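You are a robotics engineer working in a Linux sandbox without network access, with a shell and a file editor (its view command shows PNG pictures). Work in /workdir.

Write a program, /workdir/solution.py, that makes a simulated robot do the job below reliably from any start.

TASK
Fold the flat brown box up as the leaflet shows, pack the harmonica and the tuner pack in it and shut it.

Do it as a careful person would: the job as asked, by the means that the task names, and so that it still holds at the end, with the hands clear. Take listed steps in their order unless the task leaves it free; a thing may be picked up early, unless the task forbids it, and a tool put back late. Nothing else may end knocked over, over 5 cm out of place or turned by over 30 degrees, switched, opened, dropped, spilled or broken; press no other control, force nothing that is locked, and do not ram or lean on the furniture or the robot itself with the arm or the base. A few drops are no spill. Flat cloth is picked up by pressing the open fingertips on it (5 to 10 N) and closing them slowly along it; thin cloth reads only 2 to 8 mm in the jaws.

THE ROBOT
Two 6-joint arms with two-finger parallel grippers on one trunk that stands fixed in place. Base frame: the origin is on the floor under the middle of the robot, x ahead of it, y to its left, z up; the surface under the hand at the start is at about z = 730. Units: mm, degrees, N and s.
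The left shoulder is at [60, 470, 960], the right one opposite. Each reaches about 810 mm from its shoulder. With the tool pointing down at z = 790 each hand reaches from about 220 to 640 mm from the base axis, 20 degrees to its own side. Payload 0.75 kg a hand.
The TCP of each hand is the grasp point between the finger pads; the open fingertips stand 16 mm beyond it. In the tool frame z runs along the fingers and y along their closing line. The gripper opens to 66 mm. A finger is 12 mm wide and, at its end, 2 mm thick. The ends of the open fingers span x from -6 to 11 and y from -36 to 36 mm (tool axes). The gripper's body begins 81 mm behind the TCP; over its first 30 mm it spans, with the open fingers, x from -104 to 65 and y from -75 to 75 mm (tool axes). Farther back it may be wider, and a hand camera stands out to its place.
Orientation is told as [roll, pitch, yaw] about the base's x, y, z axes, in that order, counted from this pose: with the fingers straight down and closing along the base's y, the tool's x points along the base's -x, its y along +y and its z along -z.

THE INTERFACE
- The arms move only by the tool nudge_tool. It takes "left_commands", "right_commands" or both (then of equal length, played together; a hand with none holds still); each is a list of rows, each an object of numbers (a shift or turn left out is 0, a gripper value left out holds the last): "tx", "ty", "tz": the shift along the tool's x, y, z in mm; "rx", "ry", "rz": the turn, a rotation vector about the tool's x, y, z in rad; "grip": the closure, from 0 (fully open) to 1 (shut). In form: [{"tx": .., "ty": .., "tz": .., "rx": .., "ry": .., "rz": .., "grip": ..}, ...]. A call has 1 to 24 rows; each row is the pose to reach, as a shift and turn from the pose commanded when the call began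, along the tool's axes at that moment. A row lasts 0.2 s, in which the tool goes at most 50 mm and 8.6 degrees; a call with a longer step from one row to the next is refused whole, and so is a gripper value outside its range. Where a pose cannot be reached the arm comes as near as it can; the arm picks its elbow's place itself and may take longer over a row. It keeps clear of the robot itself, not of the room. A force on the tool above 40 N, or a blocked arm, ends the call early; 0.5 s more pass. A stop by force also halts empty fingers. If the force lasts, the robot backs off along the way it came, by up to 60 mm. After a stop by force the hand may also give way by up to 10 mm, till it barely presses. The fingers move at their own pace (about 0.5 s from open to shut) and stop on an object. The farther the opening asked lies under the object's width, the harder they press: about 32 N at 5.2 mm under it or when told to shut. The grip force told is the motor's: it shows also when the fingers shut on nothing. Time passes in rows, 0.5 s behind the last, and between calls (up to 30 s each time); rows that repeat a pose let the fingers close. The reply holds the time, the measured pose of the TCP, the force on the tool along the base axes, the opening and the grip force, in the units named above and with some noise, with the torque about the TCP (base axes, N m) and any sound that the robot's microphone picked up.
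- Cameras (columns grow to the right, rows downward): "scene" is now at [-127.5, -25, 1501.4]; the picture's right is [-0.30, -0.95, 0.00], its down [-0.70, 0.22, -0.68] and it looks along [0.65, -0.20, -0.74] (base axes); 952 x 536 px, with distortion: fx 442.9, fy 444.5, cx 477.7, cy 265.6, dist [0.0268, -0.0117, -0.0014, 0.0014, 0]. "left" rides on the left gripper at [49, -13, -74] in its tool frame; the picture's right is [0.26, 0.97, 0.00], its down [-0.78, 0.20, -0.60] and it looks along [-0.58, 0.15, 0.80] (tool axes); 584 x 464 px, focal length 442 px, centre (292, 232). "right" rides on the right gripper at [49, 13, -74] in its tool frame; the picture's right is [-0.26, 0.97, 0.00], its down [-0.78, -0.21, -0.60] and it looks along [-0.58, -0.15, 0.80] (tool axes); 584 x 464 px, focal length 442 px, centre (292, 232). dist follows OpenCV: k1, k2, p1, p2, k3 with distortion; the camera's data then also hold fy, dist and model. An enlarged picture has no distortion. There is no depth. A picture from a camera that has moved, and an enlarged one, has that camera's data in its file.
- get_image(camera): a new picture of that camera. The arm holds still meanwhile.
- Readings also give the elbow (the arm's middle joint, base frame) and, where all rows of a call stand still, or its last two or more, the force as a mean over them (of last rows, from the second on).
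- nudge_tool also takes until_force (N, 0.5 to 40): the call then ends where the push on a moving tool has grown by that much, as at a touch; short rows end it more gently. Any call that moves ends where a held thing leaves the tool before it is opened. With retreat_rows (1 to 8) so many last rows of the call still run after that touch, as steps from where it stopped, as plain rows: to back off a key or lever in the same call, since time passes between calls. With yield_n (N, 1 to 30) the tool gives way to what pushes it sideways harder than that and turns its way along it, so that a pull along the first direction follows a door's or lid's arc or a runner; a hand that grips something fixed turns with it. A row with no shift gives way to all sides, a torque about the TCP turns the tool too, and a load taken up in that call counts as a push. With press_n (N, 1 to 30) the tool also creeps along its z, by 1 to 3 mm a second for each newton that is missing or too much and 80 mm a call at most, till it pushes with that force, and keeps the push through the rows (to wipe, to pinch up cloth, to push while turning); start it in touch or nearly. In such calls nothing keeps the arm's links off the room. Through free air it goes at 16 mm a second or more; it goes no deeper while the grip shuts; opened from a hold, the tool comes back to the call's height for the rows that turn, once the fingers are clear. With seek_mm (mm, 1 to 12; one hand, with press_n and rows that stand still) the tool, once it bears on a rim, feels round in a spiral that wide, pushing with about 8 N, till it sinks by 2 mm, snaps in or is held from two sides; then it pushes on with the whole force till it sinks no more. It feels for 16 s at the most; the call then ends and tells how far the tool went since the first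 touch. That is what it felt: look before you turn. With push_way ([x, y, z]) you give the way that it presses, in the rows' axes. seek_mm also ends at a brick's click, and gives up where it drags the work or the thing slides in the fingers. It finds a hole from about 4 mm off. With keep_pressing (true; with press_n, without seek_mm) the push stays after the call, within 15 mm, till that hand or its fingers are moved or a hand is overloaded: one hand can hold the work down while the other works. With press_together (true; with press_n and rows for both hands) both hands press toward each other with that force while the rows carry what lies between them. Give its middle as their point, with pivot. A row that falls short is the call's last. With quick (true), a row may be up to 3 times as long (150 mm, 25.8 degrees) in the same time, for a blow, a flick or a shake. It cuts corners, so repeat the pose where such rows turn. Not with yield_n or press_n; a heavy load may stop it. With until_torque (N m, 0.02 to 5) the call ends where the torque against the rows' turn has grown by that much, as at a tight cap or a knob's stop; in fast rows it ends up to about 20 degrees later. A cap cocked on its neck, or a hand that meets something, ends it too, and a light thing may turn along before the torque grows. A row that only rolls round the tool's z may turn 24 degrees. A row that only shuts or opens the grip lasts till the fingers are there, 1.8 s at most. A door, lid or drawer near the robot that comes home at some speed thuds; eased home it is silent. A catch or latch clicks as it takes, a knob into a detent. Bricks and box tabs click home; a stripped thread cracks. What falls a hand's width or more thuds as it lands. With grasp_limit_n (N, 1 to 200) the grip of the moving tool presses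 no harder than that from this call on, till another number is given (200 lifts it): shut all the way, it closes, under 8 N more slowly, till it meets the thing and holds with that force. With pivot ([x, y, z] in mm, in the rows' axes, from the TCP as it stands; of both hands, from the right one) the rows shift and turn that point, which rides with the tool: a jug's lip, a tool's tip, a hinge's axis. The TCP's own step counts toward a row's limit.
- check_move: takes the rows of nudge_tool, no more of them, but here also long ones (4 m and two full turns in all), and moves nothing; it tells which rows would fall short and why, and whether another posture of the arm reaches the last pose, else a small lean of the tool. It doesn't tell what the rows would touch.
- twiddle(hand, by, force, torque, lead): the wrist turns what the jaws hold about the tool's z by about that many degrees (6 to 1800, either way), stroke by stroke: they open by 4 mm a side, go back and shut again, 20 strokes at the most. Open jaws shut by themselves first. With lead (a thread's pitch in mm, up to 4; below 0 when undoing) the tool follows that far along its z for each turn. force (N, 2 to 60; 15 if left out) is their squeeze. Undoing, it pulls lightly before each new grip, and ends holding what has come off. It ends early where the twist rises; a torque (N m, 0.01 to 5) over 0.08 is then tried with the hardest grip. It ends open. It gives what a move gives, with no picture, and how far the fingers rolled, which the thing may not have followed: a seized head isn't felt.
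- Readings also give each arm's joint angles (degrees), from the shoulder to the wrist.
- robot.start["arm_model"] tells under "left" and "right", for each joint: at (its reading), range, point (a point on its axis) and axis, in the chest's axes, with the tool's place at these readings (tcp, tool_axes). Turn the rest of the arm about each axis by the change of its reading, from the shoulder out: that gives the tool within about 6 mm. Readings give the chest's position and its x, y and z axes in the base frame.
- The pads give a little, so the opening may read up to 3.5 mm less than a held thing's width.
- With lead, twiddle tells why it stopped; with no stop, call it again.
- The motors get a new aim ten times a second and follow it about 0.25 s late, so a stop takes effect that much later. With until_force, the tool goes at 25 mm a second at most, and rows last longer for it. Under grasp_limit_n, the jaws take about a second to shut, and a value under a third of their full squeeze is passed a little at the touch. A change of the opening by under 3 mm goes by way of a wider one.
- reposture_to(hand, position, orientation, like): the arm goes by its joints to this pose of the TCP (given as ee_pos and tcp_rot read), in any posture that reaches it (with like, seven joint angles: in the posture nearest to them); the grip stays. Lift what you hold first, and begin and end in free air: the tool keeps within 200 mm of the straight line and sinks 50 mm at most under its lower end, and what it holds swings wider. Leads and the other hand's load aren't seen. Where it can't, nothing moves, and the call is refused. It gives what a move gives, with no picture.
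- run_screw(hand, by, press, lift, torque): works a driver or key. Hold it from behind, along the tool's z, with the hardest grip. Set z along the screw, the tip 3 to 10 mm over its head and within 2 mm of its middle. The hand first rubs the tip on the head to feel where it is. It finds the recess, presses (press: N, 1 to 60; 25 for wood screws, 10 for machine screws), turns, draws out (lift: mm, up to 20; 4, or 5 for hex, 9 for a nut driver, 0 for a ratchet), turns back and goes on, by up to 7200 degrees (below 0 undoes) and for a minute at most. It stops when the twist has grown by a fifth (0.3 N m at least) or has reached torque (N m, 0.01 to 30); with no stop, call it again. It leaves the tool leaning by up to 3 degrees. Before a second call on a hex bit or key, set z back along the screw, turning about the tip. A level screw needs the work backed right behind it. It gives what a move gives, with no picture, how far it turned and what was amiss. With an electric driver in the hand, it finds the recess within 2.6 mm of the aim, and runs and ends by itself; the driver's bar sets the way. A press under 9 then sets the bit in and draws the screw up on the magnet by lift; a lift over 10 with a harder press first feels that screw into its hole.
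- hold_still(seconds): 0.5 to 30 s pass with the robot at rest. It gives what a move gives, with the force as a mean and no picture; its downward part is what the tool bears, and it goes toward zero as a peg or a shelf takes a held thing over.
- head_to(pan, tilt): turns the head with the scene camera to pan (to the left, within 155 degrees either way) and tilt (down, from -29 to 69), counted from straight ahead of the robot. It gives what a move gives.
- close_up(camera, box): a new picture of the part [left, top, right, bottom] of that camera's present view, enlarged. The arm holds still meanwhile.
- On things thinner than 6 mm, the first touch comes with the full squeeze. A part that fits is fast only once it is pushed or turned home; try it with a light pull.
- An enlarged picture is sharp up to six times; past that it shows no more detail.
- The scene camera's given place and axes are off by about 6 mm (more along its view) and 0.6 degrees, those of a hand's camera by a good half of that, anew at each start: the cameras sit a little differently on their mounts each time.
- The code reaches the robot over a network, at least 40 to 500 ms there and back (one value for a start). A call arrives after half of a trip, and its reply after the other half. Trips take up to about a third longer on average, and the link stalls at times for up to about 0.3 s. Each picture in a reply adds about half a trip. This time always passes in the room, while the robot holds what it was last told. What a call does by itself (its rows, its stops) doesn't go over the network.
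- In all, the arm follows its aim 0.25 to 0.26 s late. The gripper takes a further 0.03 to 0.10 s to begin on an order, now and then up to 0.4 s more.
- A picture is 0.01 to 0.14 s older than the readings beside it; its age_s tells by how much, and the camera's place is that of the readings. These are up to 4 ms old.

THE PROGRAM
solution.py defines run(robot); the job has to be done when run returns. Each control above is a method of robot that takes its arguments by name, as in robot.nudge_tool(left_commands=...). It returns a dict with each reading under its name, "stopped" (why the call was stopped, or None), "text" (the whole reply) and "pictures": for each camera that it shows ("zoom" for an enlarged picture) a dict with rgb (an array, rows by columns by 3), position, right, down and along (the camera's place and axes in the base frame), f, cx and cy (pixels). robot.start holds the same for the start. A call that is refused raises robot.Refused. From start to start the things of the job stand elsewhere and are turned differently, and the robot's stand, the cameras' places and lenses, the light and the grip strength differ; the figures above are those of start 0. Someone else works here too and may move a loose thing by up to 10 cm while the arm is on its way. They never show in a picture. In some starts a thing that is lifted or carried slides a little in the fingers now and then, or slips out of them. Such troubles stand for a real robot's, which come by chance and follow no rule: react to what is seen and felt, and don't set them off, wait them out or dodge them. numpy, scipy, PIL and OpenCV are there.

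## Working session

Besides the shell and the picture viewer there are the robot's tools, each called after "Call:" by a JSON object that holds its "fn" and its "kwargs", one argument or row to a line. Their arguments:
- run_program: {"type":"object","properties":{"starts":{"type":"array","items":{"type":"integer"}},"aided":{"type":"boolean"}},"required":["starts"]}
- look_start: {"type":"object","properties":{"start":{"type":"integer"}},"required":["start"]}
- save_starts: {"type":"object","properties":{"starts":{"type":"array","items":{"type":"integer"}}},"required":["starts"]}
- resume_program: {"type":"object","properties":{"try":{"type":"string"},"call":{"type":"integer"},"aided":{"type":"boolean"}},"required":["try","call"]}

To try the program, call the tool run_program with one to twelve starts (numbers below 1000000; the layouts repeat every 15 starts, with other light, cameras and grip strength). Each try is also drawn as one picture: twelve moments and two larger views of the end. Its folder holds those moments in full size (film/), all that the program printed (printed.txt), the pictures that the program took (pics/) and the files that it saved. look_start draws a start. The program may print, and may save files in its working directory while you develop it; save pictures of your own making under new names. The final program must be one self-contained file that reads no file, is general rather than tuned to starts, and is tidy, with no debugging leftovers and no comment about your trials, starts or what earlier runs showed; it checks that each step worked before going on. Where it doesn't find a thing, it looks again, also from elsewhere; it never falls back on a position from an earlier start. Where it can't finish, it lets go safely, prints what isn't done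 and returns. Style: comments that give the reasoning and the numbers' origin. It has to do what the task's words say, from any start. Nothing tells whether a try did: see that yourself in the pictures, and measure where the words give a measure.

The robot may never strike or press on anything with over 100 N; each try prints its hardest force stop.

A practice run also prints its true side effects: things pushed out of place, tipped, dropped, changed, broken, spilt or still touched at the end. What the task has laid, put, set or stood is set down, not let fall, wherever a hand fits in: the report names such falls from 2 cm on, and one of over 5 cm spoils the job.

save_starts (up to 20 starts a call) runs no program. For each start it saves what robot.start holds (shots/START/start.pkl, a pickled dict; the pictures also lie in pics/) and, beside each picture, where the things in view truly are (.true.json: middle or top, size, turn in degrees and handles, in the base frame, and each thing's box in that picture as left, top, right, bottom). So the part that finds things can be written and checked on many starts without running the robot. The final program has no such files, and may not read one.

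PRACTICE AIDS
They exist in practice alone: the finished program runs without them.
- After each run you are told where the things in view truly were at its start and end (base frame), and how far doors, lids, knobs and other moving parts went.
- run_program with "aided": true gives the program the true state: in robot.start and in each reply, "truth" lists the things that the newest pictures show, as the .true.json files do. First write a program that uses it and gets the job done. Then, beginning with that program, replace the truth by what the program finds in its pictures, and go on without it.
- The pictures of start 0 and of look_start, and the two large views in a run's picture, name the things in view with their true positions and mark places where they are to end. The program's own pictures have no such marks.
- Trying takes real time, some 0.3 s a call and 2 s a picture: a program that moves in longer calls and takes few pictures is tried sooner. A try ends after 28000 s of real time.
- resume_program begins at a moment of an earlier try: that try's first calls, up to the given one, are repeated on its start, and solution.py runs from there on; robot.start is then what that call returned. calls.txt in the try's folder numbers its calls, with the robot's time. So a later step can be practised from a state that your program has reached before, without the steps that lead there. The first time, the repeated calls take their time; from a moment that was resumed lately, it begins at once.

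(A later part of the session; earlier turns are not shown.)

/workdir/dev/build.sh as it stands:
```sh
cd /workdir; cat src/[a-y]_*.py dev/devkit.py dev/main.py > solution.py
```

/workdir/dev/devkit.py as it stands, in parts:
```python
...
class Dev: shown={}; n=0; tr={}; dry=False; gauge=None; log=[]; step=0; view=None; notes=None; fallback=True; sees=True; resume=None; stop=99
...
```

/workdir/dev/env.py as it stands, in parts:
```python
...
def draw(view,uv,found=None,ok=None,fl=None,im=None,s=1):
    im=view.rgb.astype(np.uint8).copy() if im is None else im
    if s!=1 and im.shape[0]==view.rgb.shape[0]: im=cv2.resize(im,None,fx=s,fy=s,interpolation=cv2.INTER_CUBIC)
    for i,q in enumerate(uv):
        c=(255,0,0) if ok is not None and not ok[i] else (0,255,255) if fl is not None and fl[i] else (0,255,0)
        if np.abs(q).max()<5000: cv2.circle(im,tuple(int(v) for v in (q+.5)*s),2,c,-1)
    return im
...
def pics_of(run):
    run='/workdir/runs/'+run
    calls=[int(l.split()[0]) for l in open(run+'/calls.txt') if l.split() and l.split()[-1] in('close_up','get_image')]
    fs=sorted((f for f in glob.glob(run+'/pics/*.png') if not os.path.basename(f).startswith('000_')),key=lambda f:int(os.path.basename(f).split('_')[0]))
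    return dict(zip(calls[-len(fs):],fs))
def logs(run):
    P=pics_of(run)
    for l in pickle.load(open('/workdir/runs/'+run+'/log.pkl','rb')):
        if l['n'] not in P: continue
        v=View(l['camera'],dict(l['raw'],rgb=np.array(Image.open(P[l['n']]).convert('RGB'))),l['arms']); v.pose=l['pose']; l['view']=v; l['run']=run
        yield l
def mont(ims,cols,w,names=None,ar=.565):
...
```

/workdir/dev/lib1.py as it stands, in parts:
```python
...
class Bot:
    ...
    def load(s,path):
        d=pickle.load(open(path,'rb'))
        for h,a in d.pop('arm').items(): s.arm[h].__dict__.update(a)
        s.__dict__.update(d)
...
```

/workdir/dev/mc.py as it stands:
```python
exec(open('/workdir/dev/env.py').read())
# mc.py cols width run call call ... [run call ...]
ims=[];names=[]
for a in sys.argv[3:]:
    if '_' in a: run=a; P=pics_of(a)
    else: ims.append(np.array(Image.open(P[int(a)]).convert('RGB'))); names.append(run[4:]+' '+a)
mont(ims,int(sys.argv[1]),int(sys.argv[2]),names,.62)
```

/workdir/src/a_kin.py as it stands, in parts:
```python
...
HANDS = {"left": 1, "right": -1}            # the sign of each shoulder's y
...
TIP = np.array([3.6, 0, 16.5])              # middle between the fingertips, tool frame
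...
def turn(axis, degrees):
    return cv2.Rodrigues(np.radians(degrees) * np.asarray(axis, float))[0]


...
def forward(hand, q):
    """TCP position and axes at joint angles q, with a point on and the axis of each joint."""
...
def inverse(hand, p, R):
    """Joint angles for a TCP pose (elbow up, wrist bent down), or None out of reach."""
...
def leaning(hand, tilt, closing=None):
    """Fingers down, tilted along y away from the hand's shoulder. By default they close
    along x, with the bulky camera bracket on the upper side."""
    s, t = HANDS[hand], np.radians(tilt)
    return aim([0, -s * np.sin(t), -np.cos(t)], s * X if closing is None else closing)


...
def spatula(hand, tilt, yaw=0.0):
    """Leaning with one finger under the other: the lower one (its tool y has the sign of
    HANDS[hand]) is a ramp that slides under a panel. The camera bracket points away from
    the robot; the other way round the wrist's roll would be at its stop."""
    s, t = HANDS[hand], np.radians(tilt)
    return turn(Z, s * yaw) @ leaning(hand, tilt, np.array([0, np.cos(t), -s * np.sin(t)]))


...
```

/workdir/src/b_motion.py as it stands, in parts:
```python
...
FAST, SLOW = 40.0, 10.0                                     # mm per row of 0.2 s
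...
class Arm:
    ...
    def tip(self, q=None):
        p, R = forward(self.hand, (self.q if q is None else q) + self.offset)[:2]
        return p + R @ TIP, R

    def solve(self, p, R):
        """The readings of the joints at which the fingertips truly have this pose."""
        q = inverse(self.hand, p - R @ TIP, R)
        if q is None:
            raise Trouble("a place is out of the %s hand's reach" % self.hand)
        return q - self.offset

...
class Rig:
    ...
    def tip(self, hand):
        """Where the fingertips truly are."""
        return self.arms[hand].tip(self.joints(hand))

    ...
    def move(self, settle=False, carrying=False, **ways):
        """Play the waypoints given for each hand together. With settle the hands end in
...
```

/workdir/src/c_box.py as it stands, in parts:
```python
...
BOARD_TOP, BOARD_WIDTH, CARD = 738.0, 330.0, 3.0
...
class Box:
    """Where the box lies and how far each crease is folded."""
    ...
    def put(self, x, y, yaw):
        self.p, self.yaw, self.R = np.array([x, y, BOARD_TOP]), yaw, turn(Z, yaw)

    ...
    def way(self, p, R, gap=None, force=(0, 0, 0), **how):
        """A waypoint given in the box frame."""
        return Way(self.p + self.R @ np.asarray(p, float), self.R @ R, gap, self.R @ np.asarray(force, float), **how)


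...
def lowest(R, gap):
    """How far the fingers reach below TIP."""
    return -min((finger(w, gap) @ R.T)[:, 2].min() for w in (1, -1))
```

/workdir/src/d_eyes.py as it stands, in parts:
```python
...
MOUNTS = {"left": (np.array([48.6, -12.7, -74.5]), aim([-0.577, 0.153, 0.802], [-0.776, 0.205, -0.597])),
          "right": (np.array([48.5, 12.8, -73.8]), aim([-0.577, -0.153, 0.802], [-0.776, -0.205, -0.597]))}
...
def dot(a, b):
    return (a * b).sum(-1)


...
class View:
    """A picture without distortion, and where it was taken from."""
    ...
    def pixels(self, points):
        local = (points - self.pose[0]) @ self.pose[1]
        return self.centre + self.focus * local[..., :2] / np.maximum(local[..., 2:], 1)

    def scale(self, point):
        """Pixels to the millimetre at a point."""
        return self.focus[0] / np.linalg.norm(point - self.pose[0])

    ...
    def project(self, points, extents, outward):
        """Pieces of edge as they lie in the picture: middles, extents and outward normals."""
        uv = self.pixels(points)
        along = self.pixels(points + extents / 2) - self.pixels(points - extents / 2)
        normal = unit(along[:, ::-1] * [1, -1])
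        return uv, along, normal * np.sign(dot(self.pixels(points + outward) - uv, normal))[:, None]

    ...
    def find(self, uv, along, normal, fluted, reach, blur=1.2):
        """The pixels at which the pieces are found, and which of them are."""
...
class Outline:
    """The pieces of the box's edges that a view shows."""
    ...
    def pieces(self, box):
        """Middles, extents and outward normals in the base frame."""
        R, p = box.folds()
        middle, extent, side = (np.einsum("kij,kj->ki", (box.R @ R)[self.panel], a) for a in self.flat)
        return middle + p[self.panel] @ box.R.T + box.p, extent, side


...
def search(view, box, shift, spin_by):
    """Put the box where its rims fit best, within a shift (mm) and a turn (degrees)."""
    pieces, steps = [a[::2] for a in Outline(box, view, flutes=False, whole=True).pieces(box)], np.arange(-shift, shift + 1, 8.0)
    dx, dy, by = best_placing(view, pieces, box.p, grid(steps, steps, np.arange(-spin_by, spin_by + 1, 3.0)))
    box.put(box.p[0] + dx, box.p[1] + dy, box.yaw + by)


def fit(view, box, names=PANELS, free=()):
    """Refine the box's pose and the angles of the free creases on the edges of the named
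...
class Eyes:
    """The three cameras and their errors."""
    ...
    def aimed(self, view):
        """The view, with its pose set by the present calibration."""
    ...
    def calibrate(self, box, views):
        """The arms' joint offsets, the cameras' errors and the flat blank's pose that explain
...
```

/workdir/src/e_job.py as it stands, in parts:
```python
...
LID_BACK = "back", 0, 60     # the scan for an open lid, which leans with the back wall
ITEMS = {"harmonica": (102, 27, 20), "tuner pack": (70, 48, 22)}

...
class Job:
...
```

View /workdir/pics/m.png

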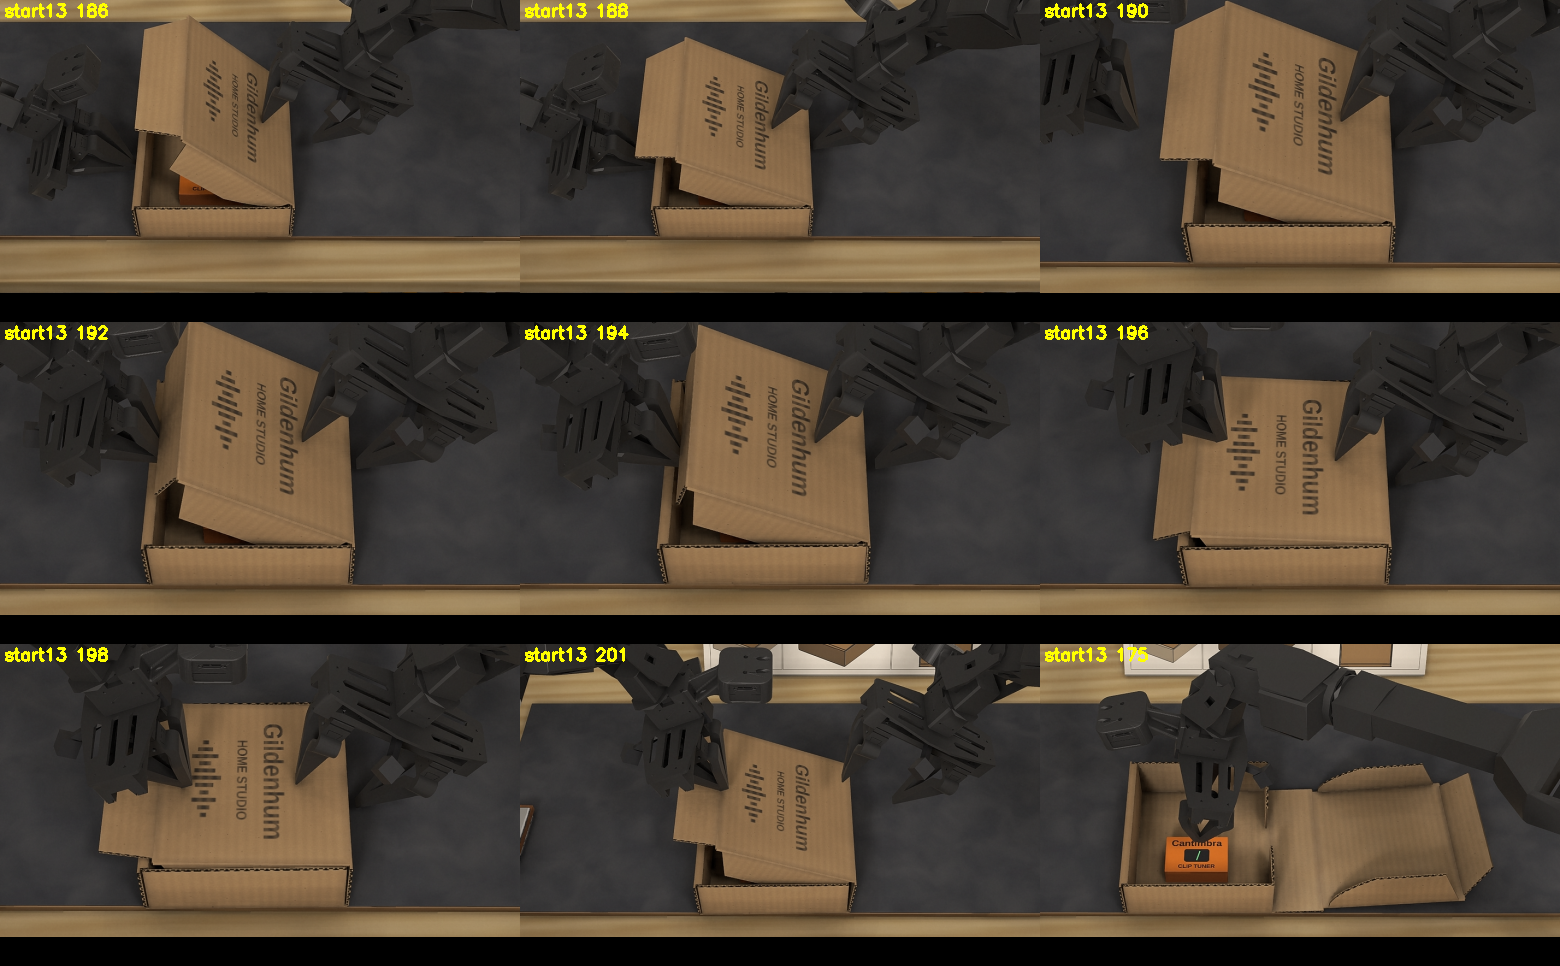

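```bash
cd /workdir && cat > dev/vw.py <<'E'
exec(open('/workdir/dev/env.py').read())
# vw.py run call ... : draws the outline at the true angles, or the item masks
ims=[];names=[]
for a in sys.argv[3:]:
    if '_' in a: L={l['n']:l for l in logs(a)}; continue
    l=L[int(a)]; v=l['view']; names.append(a)
    if l['kind']=='look':
        b=Box(*l['after'][0][:2],l['after'][1]); b.angles.update(l['after'][2]); b.angles.update({n:t['now'] for n,t in l['truth'].items() if 'now' in t})
        o=Outline(b,v); uv,al,nr=v.project(*o.pieces(b)); s=v.scale(b.p); f,ok=v.find(uv,al,nr,o.fluted,2*s,.8*s)
        ims.append(draw(v,uv,f,ok,o.fluted))
    else:
        rgb = cv2.GaussianBlur(v.rgb, (0, 0), 1); level = rgb.sum(2)
        red, green, blue = np.moveaxis(rgb / np.median(rgb[level < np.percentile(level, 35)], 0), 2, 0)
        m=(blue > 1.6) & (red < 1.25 * blue) if l['name']=='harmonica' else (red > 1.3) & (green < 0.7 * red) & (blue < 0.45 * red)
        im=v.rgb.astype(np.uint8).copy(); cv2.drawContours(im,cv2.findContours(m.astype(np.uint8),cv2.RETR_EXTERNAL,cv2.CHAIN_APPROX_SIMPLE)[0],-1,(0,255,0),1); ims.append(im)
mont(ims,int(sys.argv[1]),int(sys.argv[2]),names,.6)
E
python3 dev/vw.py 2 780 038_start13 44 99 155 157 166 168
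```

```text
(no output)
```

View /workdir/pics/m.png

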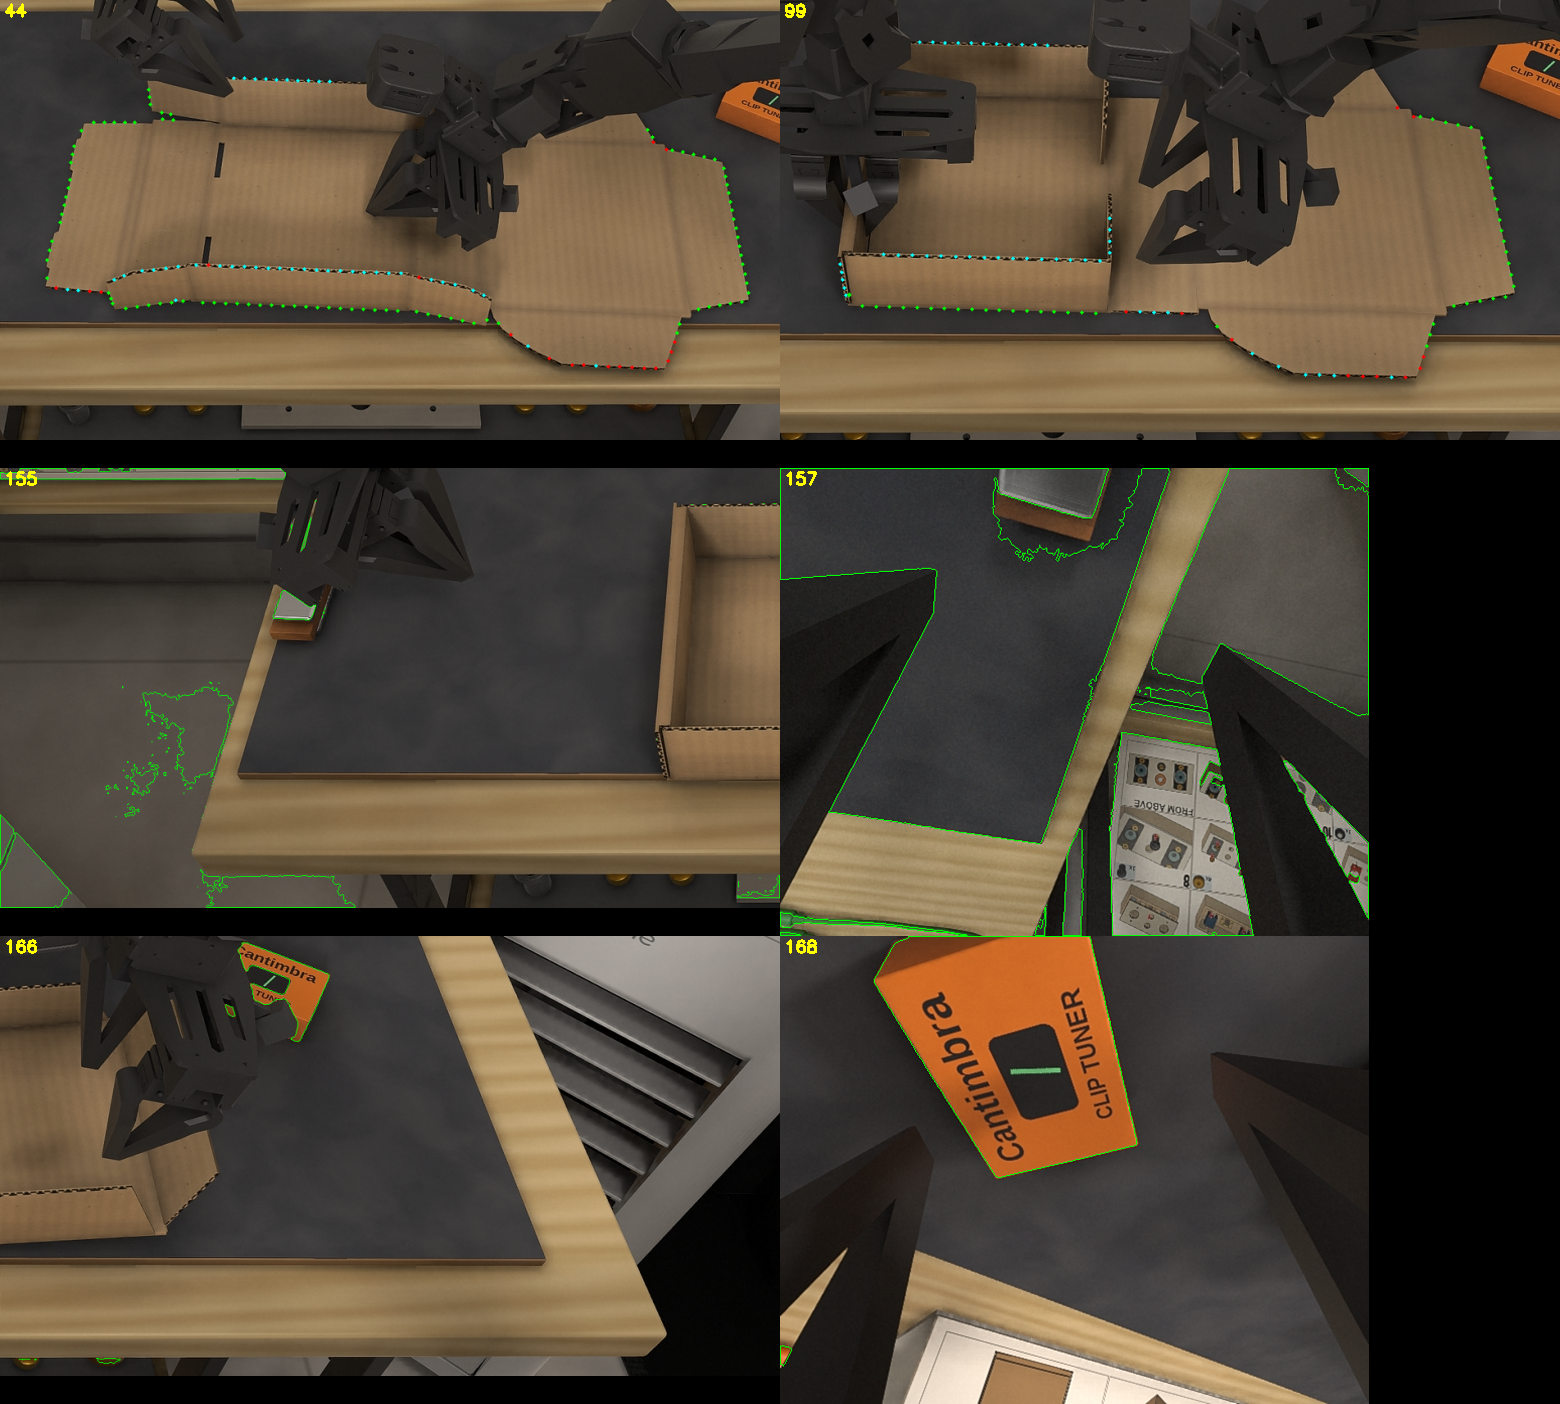

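```bash
cd /workdir && cat > dev/t2.py <<'E'
exec(open('/workdir/dev/env.py').read())
d=pickle.load(open('runs/038_start0/state_1.pkl','rb')); print(d['errors'],[a['offset'] for a in d['arms'].values()])
ref={'left':np.array([0.42,0.76,-0.84,-1.97,1.68,-1.65]),'right':np.array([0.68,0.03,-0.19,-1.1,-0.07,1.31])}
for h,p,R in(('right',[541,-80,743],turn(Y,-12)@leaning('right',28)),('right',[416,-80,743],leaning('right',42)),('right',[416,-300,743],spatula('right',42)),('left',[300,30,743],leaning('left',22)),('left',[500,30,743],leaning('left',22))):
    q=inverse(h,p-R@TIP,R)-ref[h]; a,b=forward(h,q+d['arms'][h]['offset'])[:2]; print(h,p,a+b@TIP-p)
E
python3 dev/t2.py; sed -n 1,12p runs/037_start0/printed.txt | cut -c1-300;  python3 dev/mc.py 3 520 038_start0 24 27 038_start13 26
```

```text
{'scene': array([-4.56, -1.42,  4.62,  0.06, -0.76, -0.62]), 'left': array([-3.79,  0.07,  3.24, -0.01,  0.18, -0.03]), 'right': array([4.94, 4.08, 3.14, 0.35, 0.08, 0.38])} [array([ 0.41,  0.47, -0.41, -1.97,  1.41, -1.53]), array([ 1.18,  0.84, -1.02, -1.53,  0.18,  1.24])]
right [541, -80, 743] [-2.37  4.31 -4.39]
right [416, -80, 743] [-2.43  4.31 -3.65]
right [416, -300, 743] [ 0.11  3.27 -3.1 ]
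left [300, 30, 743] [-0.23  1.24  0.69]
left [500, 30, 743] [-0.01  0.41  0.84]
blank 95 [447.2 -49.4 738. ] 0.022935066750605602
agree 1.0
t 14.6
[449.8 -31.1 738. ] 0.7862009045626794 {'scene': array([-4.5, -0.4,  3.8,  0.1, -0.8, -0.6]), 'left': array([-2.7, -0.1,  3.3, -0.1, -0.1,  0.1]), 'right': array([4.8, 3.8, 2.6, 0.3, 0.1, 0.3])} [array([ 0.4,  0.4, -0.3, -1.9,  1.4, -1.3]), array([ 1.2,  0.8, -0.9, -1.5,  0.1,  1.3])] {'left': (arra
       [ 1. ,  0.2,  0.2],
       [ 0. , -0.6,  0.8]])), 'right': (array([ 48. ,  12.5, -73.6]), array([[-0.3, -0.8, -0.6],
       [ 1. , -0.2, -0.2],
       [-0. , -0.6,  0.8]]))}
left creep [-0.   0.  -0.1  0.2  0.2  0.1]
right creep [-0.1 -0.1  0.2  0.1 -0.1 -0.2]
```

View /workdir/pics/m.png

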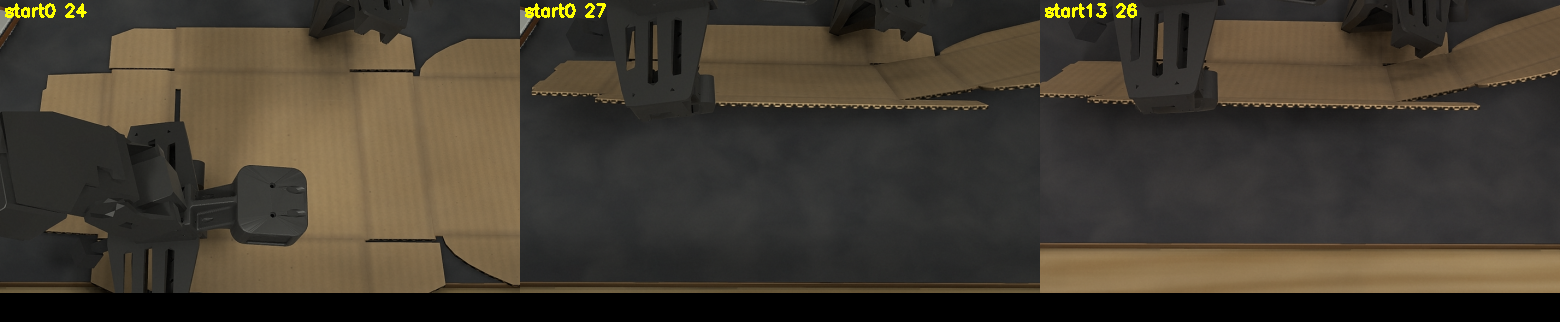

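```bash
cd /workdir && cat > dev/cal.py <<'E'
exec(open('/workdir/dev/env.py').read())
class R0: pass
M={}
def note(o,x): M['m']=x
def survey(run):
    P=pics_of(run); e=Eyes.__new__(Eyes); e.rig=R0(); e.rig.arms={h:R0() for h in HANDS}
    for a in e.rig.arms.values(): a.offset=np.zeros(6)
    e.errors={c:np.zeros(6) for c in('scene',*HANDS)}; V=[]
    for c,n,raw,arms in pickle.load(open('/workdir/runs/'+run+'/survey.pkl','rb')):
        v=View(c,dict(raw,rgb=np.array(Image.open(P[n]).convert('RGB'))),arms)
        if c in HANDS: R=v.given[1]@MOUNTS[c][1].T; v.joints=inverse(c,v.given[0]-R@MOUNTS[c][0],R)
        V.append(e.aimed(v))
    b=Box(420,30,0); search(V[0],b,144,15); fit(V[0],b)
    return e,b,V
if __name__=='__main__':
    ims=[]
    for run in sys.argv[1:]:
        e,b,V=survey(run); print(run,e.calibrate(b,V),e.errors['left'],e.errors['right'],V[1].focus,V[2].focus)
        for v,on,pieces,nrm,found,seen in M['m']:
            if on and any(v is V[i] for i in (1,2,4)):
                uv=v.pixels(v.tool[0]+pieces[0]@v.tool[1].T); print(' ',v.camera,np.where(seen,dot(uv-found,nrm),np.nan).round(1))
                im=draw(v,uv,found,seen,s=2); ims.append(im[100:600])
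    mont(ims,2,780,ar=.44)
E
python3 dev/cal.py 038_start0 038_start13
```

```text
038_start0 0.9959677419354839 [-3.79  0.07  3.24 -0.01  0.18 -0.03] [4.94 4.08 3.14 0.35 0.08 0.38] [441.9 441.9] [441.9 441.9]
  left [ 0.   0.1  0.   0.  -0.  -0.1  nan  nan  nan  nan  nan  nan -0.1 -0.2 -0.1  0.1  0.1  0.3 -0.2  0.2  0.2  0.1  0.   0.1]
  right [-0.2 -0.3 -0.2 -0.1  0.   0.2 -0.4  0.   0.1  0.   0.1  0.2  nan  nan  nan  nan  nan  nan  nan  nan  nan  nan  nan  nan]
  right [ nan  nan  nan  nan  nan  nan  nan  0.1 -0.2 -0.2 -0.1  0.   0.1 -0.  -0.  -0.1 -0.1 -0.2 -0.3 -0.1  0.   0.1  0.   0. ]
038_start13 0.9881422924901185 [-1.7   0.96 -1.36  0.12  0.68 -0.59] [ 2.58 -1.84  1.7   0.56 -0.23  0.25] [441.9 441.9] [441.9 441.9]
  left [ 0.1 -0.   0.   0.  -0.  -0.1  nan  nan  nan  nan  nan  nan -0.  -0.3 -0.1 -0.   0.1  0.1 -0.4  0.1  0.1  0.2  0.2  0.3]
  right [-0.4 -0.3 -0.2 -0.1  0.   0.1 -0.5 -0.  -0.   0.   0.1  0.2  nan  nan  nan  nan  nan  nan  nan  nan  nan  nan  nan -0.2]
  right [ nan  nan  nan  nan  nan  nan  nan -0.  -0.2 -0.2 -0.1  0.  -0.  -0.1 -0.1 -0.2 -0.2 -0.2 -0.4 -0.1 -0.1 -0.1 -0.1  0.2]
```

View /workdir/pics/m.png

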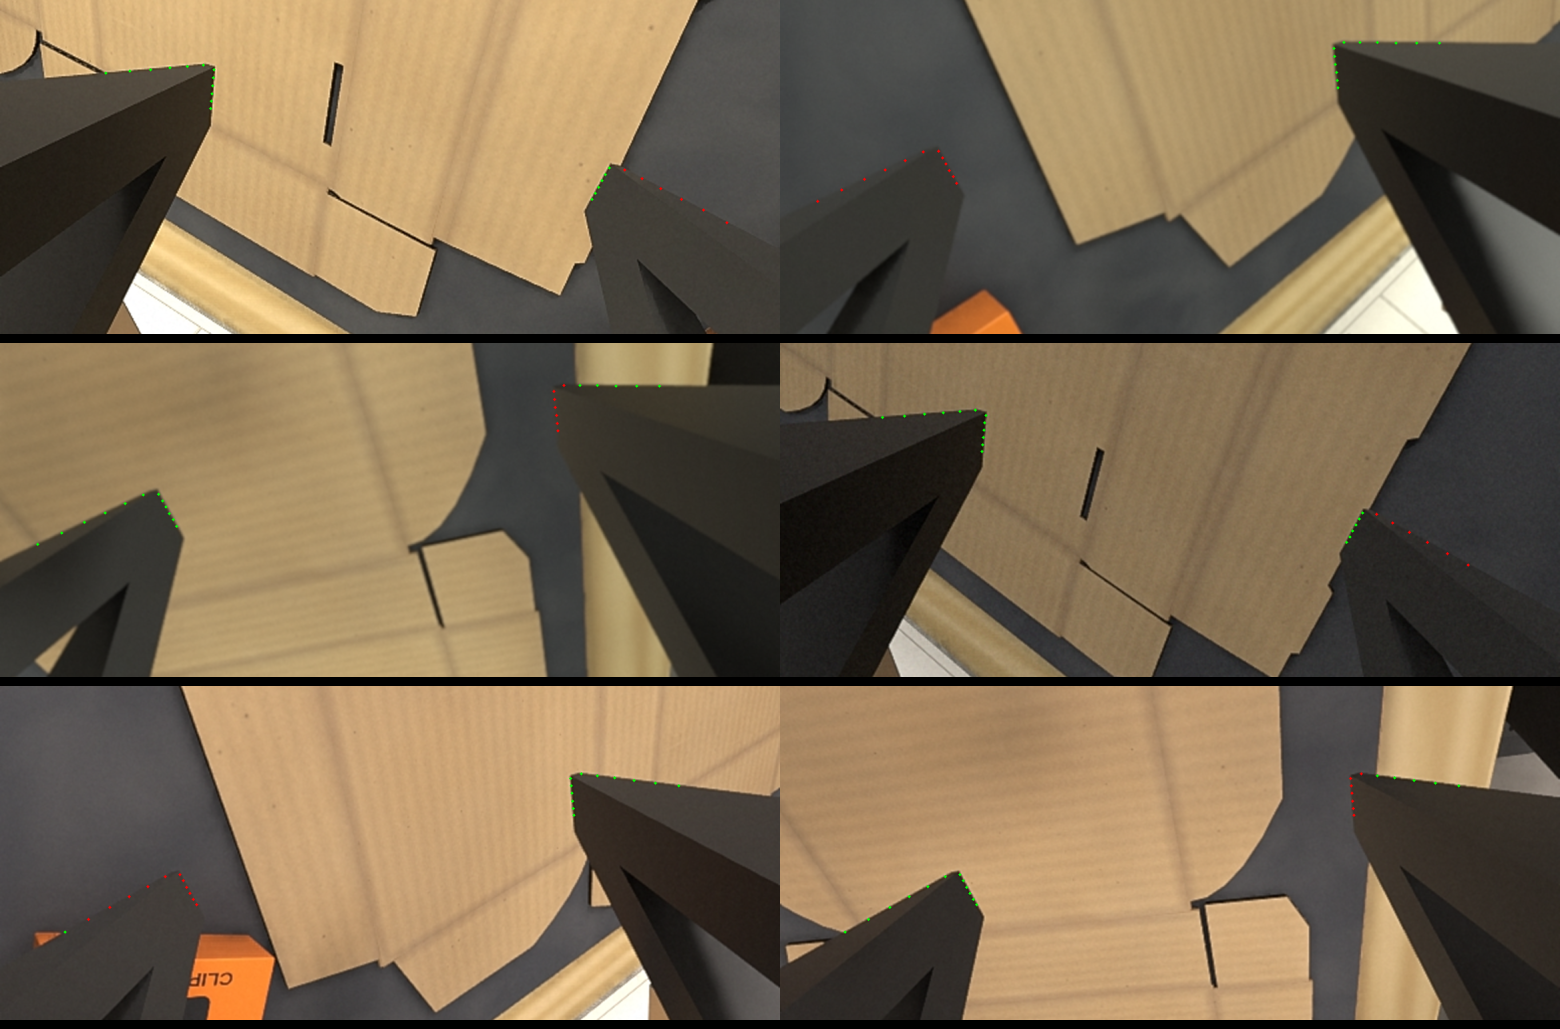

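```bash
cd /workdir && cat > dev/t3.py <<'E'
__name__='x'; exec(open('/workdir/dev/cal.py').read())
for run in sys.argv[1:]:
    e,b,V=survey(run); e.calibrate(b,V); ms=M['m']
    x0=np.r_[b.p[:2],b.yaw,e.errors['scene'],e.rig.arms['left'].offset,e.errors['left'],e.rig.arms['right'].offset,e.errors['right'],np.zeros(9)]
    prior=np.r_[x0[:3],np.zeros(39)]
    for v in V: v.f0,v.c0=v.focus.copy(),v.centre.copy()
    def place(x):
        b.put(*x[:3]); e.errors['scene']=x[3:9]
        for h,(o,er) in zip(HANDS,x[9:33].reshape(2,2,6)): e.rig.arms[h].offset,e.errors[h]=o,er
        for v in V:
            e.aimed(v); k=33+3*['scene','left','right'].index(v.camera); v.focus=v.f0*(1+x[k]/100); v.centre=v.c0+x[k+1:k+3]
    def misses(x):
        place(x); o=[]
        for v,on,pc,n,f,s in ms:
            p,R=v.tool if on else (b.p,b.R); o.append(dot(v.pixels(p+pc[0]@R.T)-f,n)[s])
        return np.concatenate(o)
    def tips(): 
        o=[]
        for h,p,R in(('left',[400,80,743],leaning('left',22)),('right',[416,-80,743],leaning('right',42))):
            q=inverse(h,p-R@TIP,R)-x0[9:15 ] if h=='left' else inverse(h,p-R@TIP,R)-x0[21:27]; a,c=forward(h,q+e.rig.arms[h].offset)[:2]; o.append(b.R.T@(a+c@TIP-b.p))
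        return np.array(o)
    place(x0); t0=tips(); print(run,'rms %.3f'%np.sqrt(np.mean(np.minimum(misses(x0)**2,2))))
    for fs,cs in((3,1e-3),(3,10)):
        spread=np.r_[20,20,2,6,6,9,[.6]*3,([1.2]*6+[3.5]*3+[.35]*3)*2,1e-3,1e-3,1e-3,[fs,cs,cs]*2]
        x=solve(misses,x0,prior,spread,.6); print('  rms %.3f'%np.sqrt(np.mean(np.minimum(misses(x)**2,2))),x[36:],(tips()-t0).ravel())
E
python3 dev/t3.py 038_start0 038_start5 038_start10 038_start13
```

```text
038_start0 rms 0.348
  rms 0.345 [ 0.23 -0.   -0.   -0.13  0.   -0.  ] [-0.07  0.14  0.17  0.37 -0.13 -0.27]
  rms 0.331 [ 0.17 -0.5  -0.45 -0.08  3.45  0.66] [-0.02  0.13  0.14  0.37 -0.5   0.32]
038_start5 rms 0.408
  rms 0.396 [-0.43  0.   -0.    0.54 -0.    0.  ] [-0.09  0.18 -0.71 -0.49  0.21  0.76]
  rms 0.385 [-0.57  2.39 -3.58  0.41 -1.15 -0.14] [-0.42  0.14 -2.01 -0.42  0.16  0.43]
038_start10 rms 0.347
  rms 0.348 [-0.07 -0.   -0.    0.14  0.   -0.  ] [ 0.11 -0.   -0.01 -0.06 -0.07  0.17]
  rms 0.320 [-0.19 -1.77 -0.52  0.13  6.23 -0.55] [ 0.53  0.18  0.18 -0.12 -0.04  0.61]
038_start13 rms 0.358
  rms 0.327 [-0.36 -0.   -0.    0.31 -0.    0.  ] [ 0.18 -0.33 -0.2  -0.29 -0.59  0.29]
  rms 0.324 [-0.51 -2.52 -0.78  0.79  0.59  3.84] [ 0.49 -0.19 -0.19 -0.47 -0.93  1.  ]
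```

```bash
cd /workdir && cat > dev/main.py <<'E'
def run(robot):
    job=Job(robot); Dev.job=job; job.survey(); rig=job.rig; box=job.box
    for (sl,Rl),(sr,Rr) in ((((0,60),leaning('left',22)),((0,-150),leaning('right',40))),(((50,100),spatula('left',30)),((70,-150),turn(Y,-12)@leaning('right',28)))):
        def w(z): return dict(left=[box.way([*sl,CARD+lowest(Rl,0)+z],Rl,0,pace=5 if z<20 else FAST)],right=[box.way([*sr,CARD+lowest(Rr,0)+z],Rr,0,pace=5 if z<20 else FAST)])
        rig.move(settle=True,**w(20)); o={h:[] for h in HANDS}
        for z in(6,3,0,-3,-6,-9):
            try: rig.move(**w(z))
            except Trouble: break
            for h,R in zip(HANDS,(Rl,Rr)): o[h].append('%.1f/%.0f'%(rig.tip(h)[0][2]-BOARD_TOP-CARD-lowest(R,0),rig.reading[h+'_ft_force'][2]))
        for h in HANDS: print(h[0],' '.join(o[h]))
        rig.move(**w(20))
E
sh dev/build.sh
```

```text
(no output)
```

Call:
{"fn": "run_program", "kwargs": {
  "starts": [0,21,37],
  "aided": true
}}

```text
start 0: the program ran to its end; ended at 40 s after 33 calls; force stops 0; side effects: none; picture: runs/039_start0/film.png
truly, at the start (base frame, mm): flat brown box middle [451.0, -34.0, 739.0], turned -180.0 degrees; harmonica middle [517.0, 221.0, 748.0], turned 159.0 degrees; flat brown box inside top [451.0, -36.0, 741.0], turned -180.0 degrees; tuner pack middle [549.0, -430.0, 749.0], turned 180.0 degrees; flat brown box right lid wing middle [350.0, -249.0, 739.0], turned to 0.0 degrees (shut 90.0, open 0.0); flat brown box right back ear middle [339.0, -142.0, 739.0], turned to 0.0 degrees (shut 90.0, open 0.0); flat brown box lid middle [452.0, -245.0, 739.0], turned to 0.0 degrees (shut 90.0, open 0.0); flat brown box back wall middle [452.0, -142.0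, 739.0], turned to -0.0 degrees (shut 90.0, open 0.0); black work board middle [452.0, -112.0, 734.0], turned -90.0 degrees; flat brown box right side middle [338.0, -34.0, 739.0], turned to -0.0 degrees (shut 90.0, open 0.0); flat brown box lid flap middle [453.0, -344.0, 739.0], turned to 0.0 degrees (shut 90.0, open 0.0); flat brown box left lid wing middle [555.0, -248.0, 739.0], turned to 0.0 degrees (shut 90.0, open 0.0); flat brown box left back ear middle [565.0, -141.0, 739.0], turned to 0.0 degrees (shut 90.0, open 0.0); flat brown box right front ear middle [338.0, 73.0, 739.0], turned to -0.0 degrees (shut 90.0, open 0.0); flat brown box left side middle [564.0, -33.0, 739.0], turned to -0.0 degrees (shut 90.0, open 0.0); flat brown box front wall middle [451.0, 74.0, 739.0], turned to -0.0 degrees (shut 90.0, open 0.0)
truly, at the end (base frame, mm): flat brown box middle [451.0, -34.0, 740.0], turned -180.0 degrees; harmonica middle [517.0, 221.0, 748.0], turned 159.0 degrees; flat brown box inside top [451.0, -36.0, 741.0], turned -180.0 degrees; tuner pack middle [549.0, -430.0, 749.0], turned 180.0 degrees; flat brown box front wall middle [451.0, 74.0, 739.0], turned to 0.0 degrees (shut 90.0, open 0.0); flat brown box left front ear middle [564.0, 74.0, 740.0], turned to 0.0 degrees (shut 90.0, open 0.0); flat brown box wall top middle [451.0, 104.0, 739.0], turned to 0.0 degrees (shut 90.0, open 0.0); flat brown box left back ear middle [565.0, -141.0, 740.0], turned to 0.0 degrees (shut 90.0, open 0.0); flat brown box left lid wing middle [555.0, -248.0, 740.0], turned to 0.0 degrees (shut 90.0, open 0.0); flat brown box inner wall middle [451.0, 134.0, 739.0], turned to 0.0 degrees (shut 90.0, open 0.0); flat brown box back wall middle [452.0,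 -142.0, 740.0], turned to -0.0 degrees (shut 90.0, open 0.0); flat brown box lid middle [452.0, -245.0, 739.0], turned to 0.0 degrees (shut 90.0, open 0.0); black work board middle [452.0, -112.0, 734.0], turned -90.0 degrees; flat brown box left side middle [565.0, -33.0, 740.0], turned to 0.0 degrees (shut 90.0, open 0.0); flat brown box right front ear middle [338.0, 73.0, 740.0], turned to 0.0 degrees (shut 90.0, open 0.0); flat brown box lid flap middle [453.0, -344.0, 739.0], turned to 0.0 degrees (shut 90.0, open 0.0)
truly, parts that move: flat brown box right lid wing turns from 90 (shut) to 0 (open) degrees: 0 at the start, 0 to 0 on the way, 0 at the end; flat brown box right back ear turns from 90 (shut) to 0 (open) degrees: 0 at the start, 0 to 0 on the way, 0 at the end; flat brown box lid turns from 90 (shut) to 0 (open) degrees: 0 at the start, 0 to 0.1 on the way, 0 at the end; flat brown box back wall turns from 90 (shut) to 0 (open) degrees: -0 at the start, -0 to -0 on the way, -0 at the end; flat brown box right side turns from 90 (shut) to 0 (open) degrees: -0 at the start, -0 to -0 on the way, -0 at the end; flat brown box lid flap turns from 90 (shut) to 0 (open) degrees: 0 at the start, 0 to 0 on the way, 0 at the end; flat brown box left lid wing turns from 90 (shut) to 0 (open) degrees: 0 at the start, 0 to 0 on the way, 0 at the end; flat brown box left back ear turns from 90 (shut) to 0 (open) degrees: 0 at the start, 0 to 0 on the way, 0 at the end
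blank (82, 176) [447.2 -49.5 738. ] -0.009621601654834328
agree 0.99 [149, 40, 38, 26, 90, 36, 25, 106, 24, 158] gauge [-0.   2.8  0.5] board (array([-2.8, -0. ,  0. ]), np.float64(0.0))
l 8.3/1 6.0/2 1.9/2 -1.2/3 -1.3/6 -1.3/10
r 6.8/1 4.2/2 0.7/2 -1.9/3 -3.1/8 -3.3/11
l 8.7/1 7.3/0 4.0/2 -0.4/1 -2.2/4 -2.4/8
r 5.5/2 3.4/2 0.2/2 -2.4/2 -3.7/7 -4.0/11

start 21: the program ran to its end; ended at 47 s after 33 calls; force stops 0; side effects: none; picture: runs/039_start21/film.png
truly, at the start (base frame, mm): flat brown box middle [475.0, -57.0, 739.0], turned 180.0 degrees; harmonica middle [421.0, 228.0, 748.0], turned -125.0 degrees; flat brown box inside top [475.0, -58.0, 741.0], turned 180.0 degrees; tuner pack middle [396.0, -458.0, 749.0], turned -154.0 degrees; flat brown box right front ear middle [362.0, 52.0, 739.0], turned to -0.0 degrees (shut 90.0, open 0.0); flat brown box inner wall middle [476.0, 111.0, 739.0], turned to -0.0 degrees (shut 90.0, open 0.0); flat brown box wall top middle [476.0, 82.0, 739.0], turned to -0.0 degrees (shut 90.0, open 0.0); flat brown box front wall middle [475.0, 52.0, 739.0], turned to -0.0 degrees (shut 90.0, open 0.0); flat brown box right side middle [362.0, -56.0, 739.0], turned to -0.0 degrees (shut 90.0, open 0.0); flat brown box right lid wing middle [371.0, -270.0, 739.0], turned to 0.0 degrees (shut 90.0, open 0.0); flat brown box right back ear middle [361.0, -163.0, 739.0], turned to 0.0 degrees (shut 90.0, open 0.0); flat brown box lid middle [473.0, -268.0, 739.0], turned to 0.0 degrees (shut 90.0, open 0.0); flat brown box back wall middle [474.0, -165.0, 739.0], turned to -0.0 degrees (shut 90.0, open 0.0); flat brown box lid flap middle [473.0, -366.0, 739.0], turned to 0.0 degrees (shut 90.0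, open 0.0); flat brown box left front ear middle [588.0, 50.0, 739.0], turned to -0.0 degrees (shut 90.0, open 0.0); black work board middle [474.0, -134.0, 734.0], turned -90.0 degrees
truly, at the end (base frame, mm): flat brown box middle [475.0, -57.0, 740.0], turned 180.0 degrees; harmonica middle [421.0, 228.0, 748.0], turned -125.0 degrees; flat brown box inside top [475.0, -58.0, 741.0], turned 180.0 degrees; tuner pack middle [396.0, -458.0, 749.0], turned -154.0 degrees; flat brown box front wall middle [476.0, 52.0, 739.0], turned to 0.0 degrees (shut 90.0, open 0.0); flat brown box wall top middle [476.0, 82.0, 739.0], turned to 0.0 degrees (shut 90.0, open 0.0); flat brown box left front ear middle [589.0, 50.0, 740.0], turned to 0.0 degrees (shut 90.0, open 0.0); flat brown box left back ear middle [587.0, -165.0, 740.0], turned to 0.0 degrees (shut 90.0, open 0.0); flat brown box left lid wing middle [576.0, -272.0, 740.0], turned to 0.1 degrees (shut 90.0, open 0.0); flat brown box inner wall middle [476.0, 111.0, 740.0], turned to 0.0 degrees (shut 90.0, open 0.0); flat brown box back wall middle [474.0, -165.0, 740.0], turned to -0.1 degrees (shut 90.0, open 0.0); flat brown box lid middle [474.0, -268.0, 739.0], turned to 0.0 degrees (shut 90.0, open 0.0); black work board middle [474.0, -134.0, 734.0], turned -90.0 degrees; flat brown box left side middle [588.0, -57.0, 740.0], turned to 0.0 degrees (shut 90.0, open 0.0); flat brown box right front ear middle [363.0, 52.0, 739.0], turned to 0.0 degrees (shut 90.0, open 0.0); flat brown box lid flap middle [473.0, -366.0, 739.0], turned to 0.0 degrees (shut 90.0, open 0.0)
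truly, parts that move: flat brown box right front ear turns from 90 (shut) to 0 (open) degrees: -0 at the start, -0 to -0 on the way, 0 at the end; flat brown box inner wall turns from 90 (shut) to 0 (open) degrees: -0 at the start, -0 to -0 on the way, 0 at the end; flat brown box wall top turns from 90 (shut) to 0 (open) degrees: -0 at the start, -0 to -0 on the way, 0 at the end; flat brown box front wall turns from 90 (shut) to 0 (open) degrees: -0 at the start, -0 to -0 on the way, 0 at the end; flat brown box right side turns from 90 (shut) to 0 (open) degrees: -0 at the start, -0 to -0 on the way, -0 at the end; flat brown box right lid wing turns from 90 (shut) to 0 (open) degrees: 0 at the start, 0 to 0.1 on the way, 0.1 at the end; flat brown box right back ear turns from 90 (shut) to 0 (open) degrees: 0 at the start, 0 to 0 on the way, 0 at the end; flat brown box lid turns from 90 (shut) to 0 (open) degrees: 0 at the start, 0 to 0.1 on the way, 0 at the end
blank (69, 176) [488.2 -62.7 738. ] -0.2574149647123637
agree 0.97 [159, 39, 53, 28, 89, 35, 27, 120, 28, 157] gauge [-6.2  1.8  0.1] board (array([-2.8,  0. ,  0. ]), np.float64(-0.0))
l 5.5/2 3.0/2 0.6/2 -0.6/5 -0.6/7 -0.9/11
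r 5.7/0 2.5/3 -0.5/2 -1.3/7 -1.5/11 -1.7/18
l 6.3/2 3.5/1 1.0/2 -1.3/2 -1.5/4 -1.9/8
r 6.5/2 3.6/2 0.7/2 -1.4/4 -1.8/7 -2.0/11

start 37: the program ran to its end; ended at 51 s after 33 calls; force stops 0; side effects: none; picture: runs/039_start37/film.png
truly, at the start (base frame, mm): flat brown box middle [365.0, 116.0, 739.0], turned 180.0 degrees; harmonica middle [447.0, 383.0, 748.0], turned -59.0 degrees; flat brown box inside top [365.0, 114.0, 741.0], turned 180.0 degrees; tuner pack middle [439.0, -267.0, 749.0], turned 132.0 degrees; flat brown box back wall middle [364.0, 7.0, 739.0], turned to -0.0 degrees (shut 90.0, open 0.0); flat brown box lid middle [363.0, -96.0, 739.0], turned to 0.0 degrees (shut 90.0, open 0.0); black work board middle [364.0, 38.0, 734.0], turned -90.0 degrees; flat brown box right lid wing middle [261.0, -98.0, 739.0], turned to 0.0 degrees (shut 90.0, open 0.0); flat brown box front wall middle [366.0, 224.0, 739.0], turned to -0.0 degrees (shut 90.0, open 0.0); flat brown box right back ear middle [251.0, 9.0, 739.0], turned to 0.0 degrees (shut 90.0, open 0.0); flat brown box wall top middle [366.0, 254.0, 739.0], turned to -0.0 degrees (shut 90.0, open 0.0); flat brown box inner wall middle [366.0, 283.0, 739.0], turned to -0.0 degrees (shut 90.0, open 0.0); flat brown box left lid wing middle [466.0, -100.0, 739.0], turned to 0.0 degrees (shut 90.0, open 0.0); flat brown box left back ear middle [477.0, 7.0, 739.0], turned to 0.0 degrees (shut 90.0, open 0.0); flat brown box right front ear middle [253.0, 224.0, 739.0], turned to -0.0 degrees (shut 90.0, open 0.0); flat brown box lid flap middle [363.0, -194.0, 739.0], turned to 0.0 degrees (shut 90.0, open 0.0)
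truly, at the end (base frame, mm): flat brown box middle [365.0, 116.0, 740.0], turned 180.0 degrees; harmonica middle [447.0, 383.0, 748.0], turned -59.0 degrees; flat brown box inside top [365.0, 114.0, 741.0], turned 180.0 degrees; tuner pack middle [439.0, -267.0, 749.0], turned 132.0 degrees; flat brown box front wall middle [366.0, 224.0, 739.0], turned to -0.0 degrees (shut 90.0, open 0.0); flat brown box left front ear middle [479.0, 222.0, 740.0], turned to 0.0 degrees (shut 90.0, open 0.0); flat brown box wall top middle [366.0, 254.0, 740.0], turned to 0.1 degrees (shut 90.0, open 0.0); flat brown box left back ear middle [478.0, 7.0, 740.0], turned to 0.0 degrees (shut 90.0, open 0.0); flat brown box left lid wing middle [466.0, -100.0, 740.0], turned to 0.1 degrees (shut 90.0, open 0.0); flat brown box inner wall middle [367.0, 283.0, 740.0], turned to 0.0 degrees (shut 90.0, open 0.0); flat brown box back wall middle [365.0, 7.0, 740.0], turned to -0.0 degrees (shut 90.0, open 0.0); flat brown box lid middle [364.0, -96.0, 739.0], turned to 0.0 degrees (shut 90.0, open 0.0); black work board middle [365.0, 38.0, 734.0], turned -90.0 degrees; flat brown box left side middle [479.0, 115.0, 740.0], turned to 0.0 degrees (shut 90.0, open 0.0); flat brown box right front ear middle [253.0, 224.0, 740.0], turned to 0.0 degrees (shut 90.0, open 0.0); flat brown box lid flap middle [363.0, -194.0, 739.0], turned to -0.0 degrees (shut 90.0, open 0.0)
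truly, parts that move: flat brown box back wall turns from 90 (shut) to 0 (open) degrees: -0 at the start, -0 to -0 on the way, -0 at the end; flat brown box lid turns from 90 (shut) to 0 (open) degrees: 0 at the start, 0 to 0.1 on the way, 0 at the end; flat brown box right lid wing turns from 90 (shut) to 0 (open) degrees: 0 at the start, 0 to 0.1 on the way, 0.1 at the end; flat brown box front wall turns from 90 (shut) to 0 (open) degrees: -0 at the start, -0 to -0 on the way, -0 at the end; flat brown box right back ear turns from 90 (shut) to 0 (open) degrees: 0 at the start, 0 to 0 on the way, 0 at the end; flat brown box wall top turns from 90 (shut) to 0 (open) degrees: -0 at the start, -0 to 0.1 on the way, 0.1 at the end; flat brown box inner wall turns from 90 (shut) to 0 (open) degrees: -0 at the start, -0 to -0 on the way, 0 at the end; flat brown box left lid wing turns from 90 (shut) to 0 (open) degrees: 0 at the start, 0 to 0.1 on the way, 0.1 at the end
blank (130, 156) [363.8 117.3 738. ] -0.16805963184870557
agree 0.97 [157, 48, 63, 30, 90, 33, 26, 120, 28, 145] gauge [ 3.1 -4.2 -0.5] board (array([-2.8, -0. ,  0. ]), np.float64(0.0))
l 8.0/1 5.0/2 1.8/1 -0.5/2 -1.0/8 -1.0/15
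r 6.9/3 2.9/1 0.6/2 -1.0/6 -1.2/9 -1.6/17
l 6.1/2 3.6/2 1.1/2 -1.6/5 -2.0/15 -2.1/21
r 6.1/2 3.6/2 1.4/2 -1.4/2 -1.9/6 -2.2/10
```

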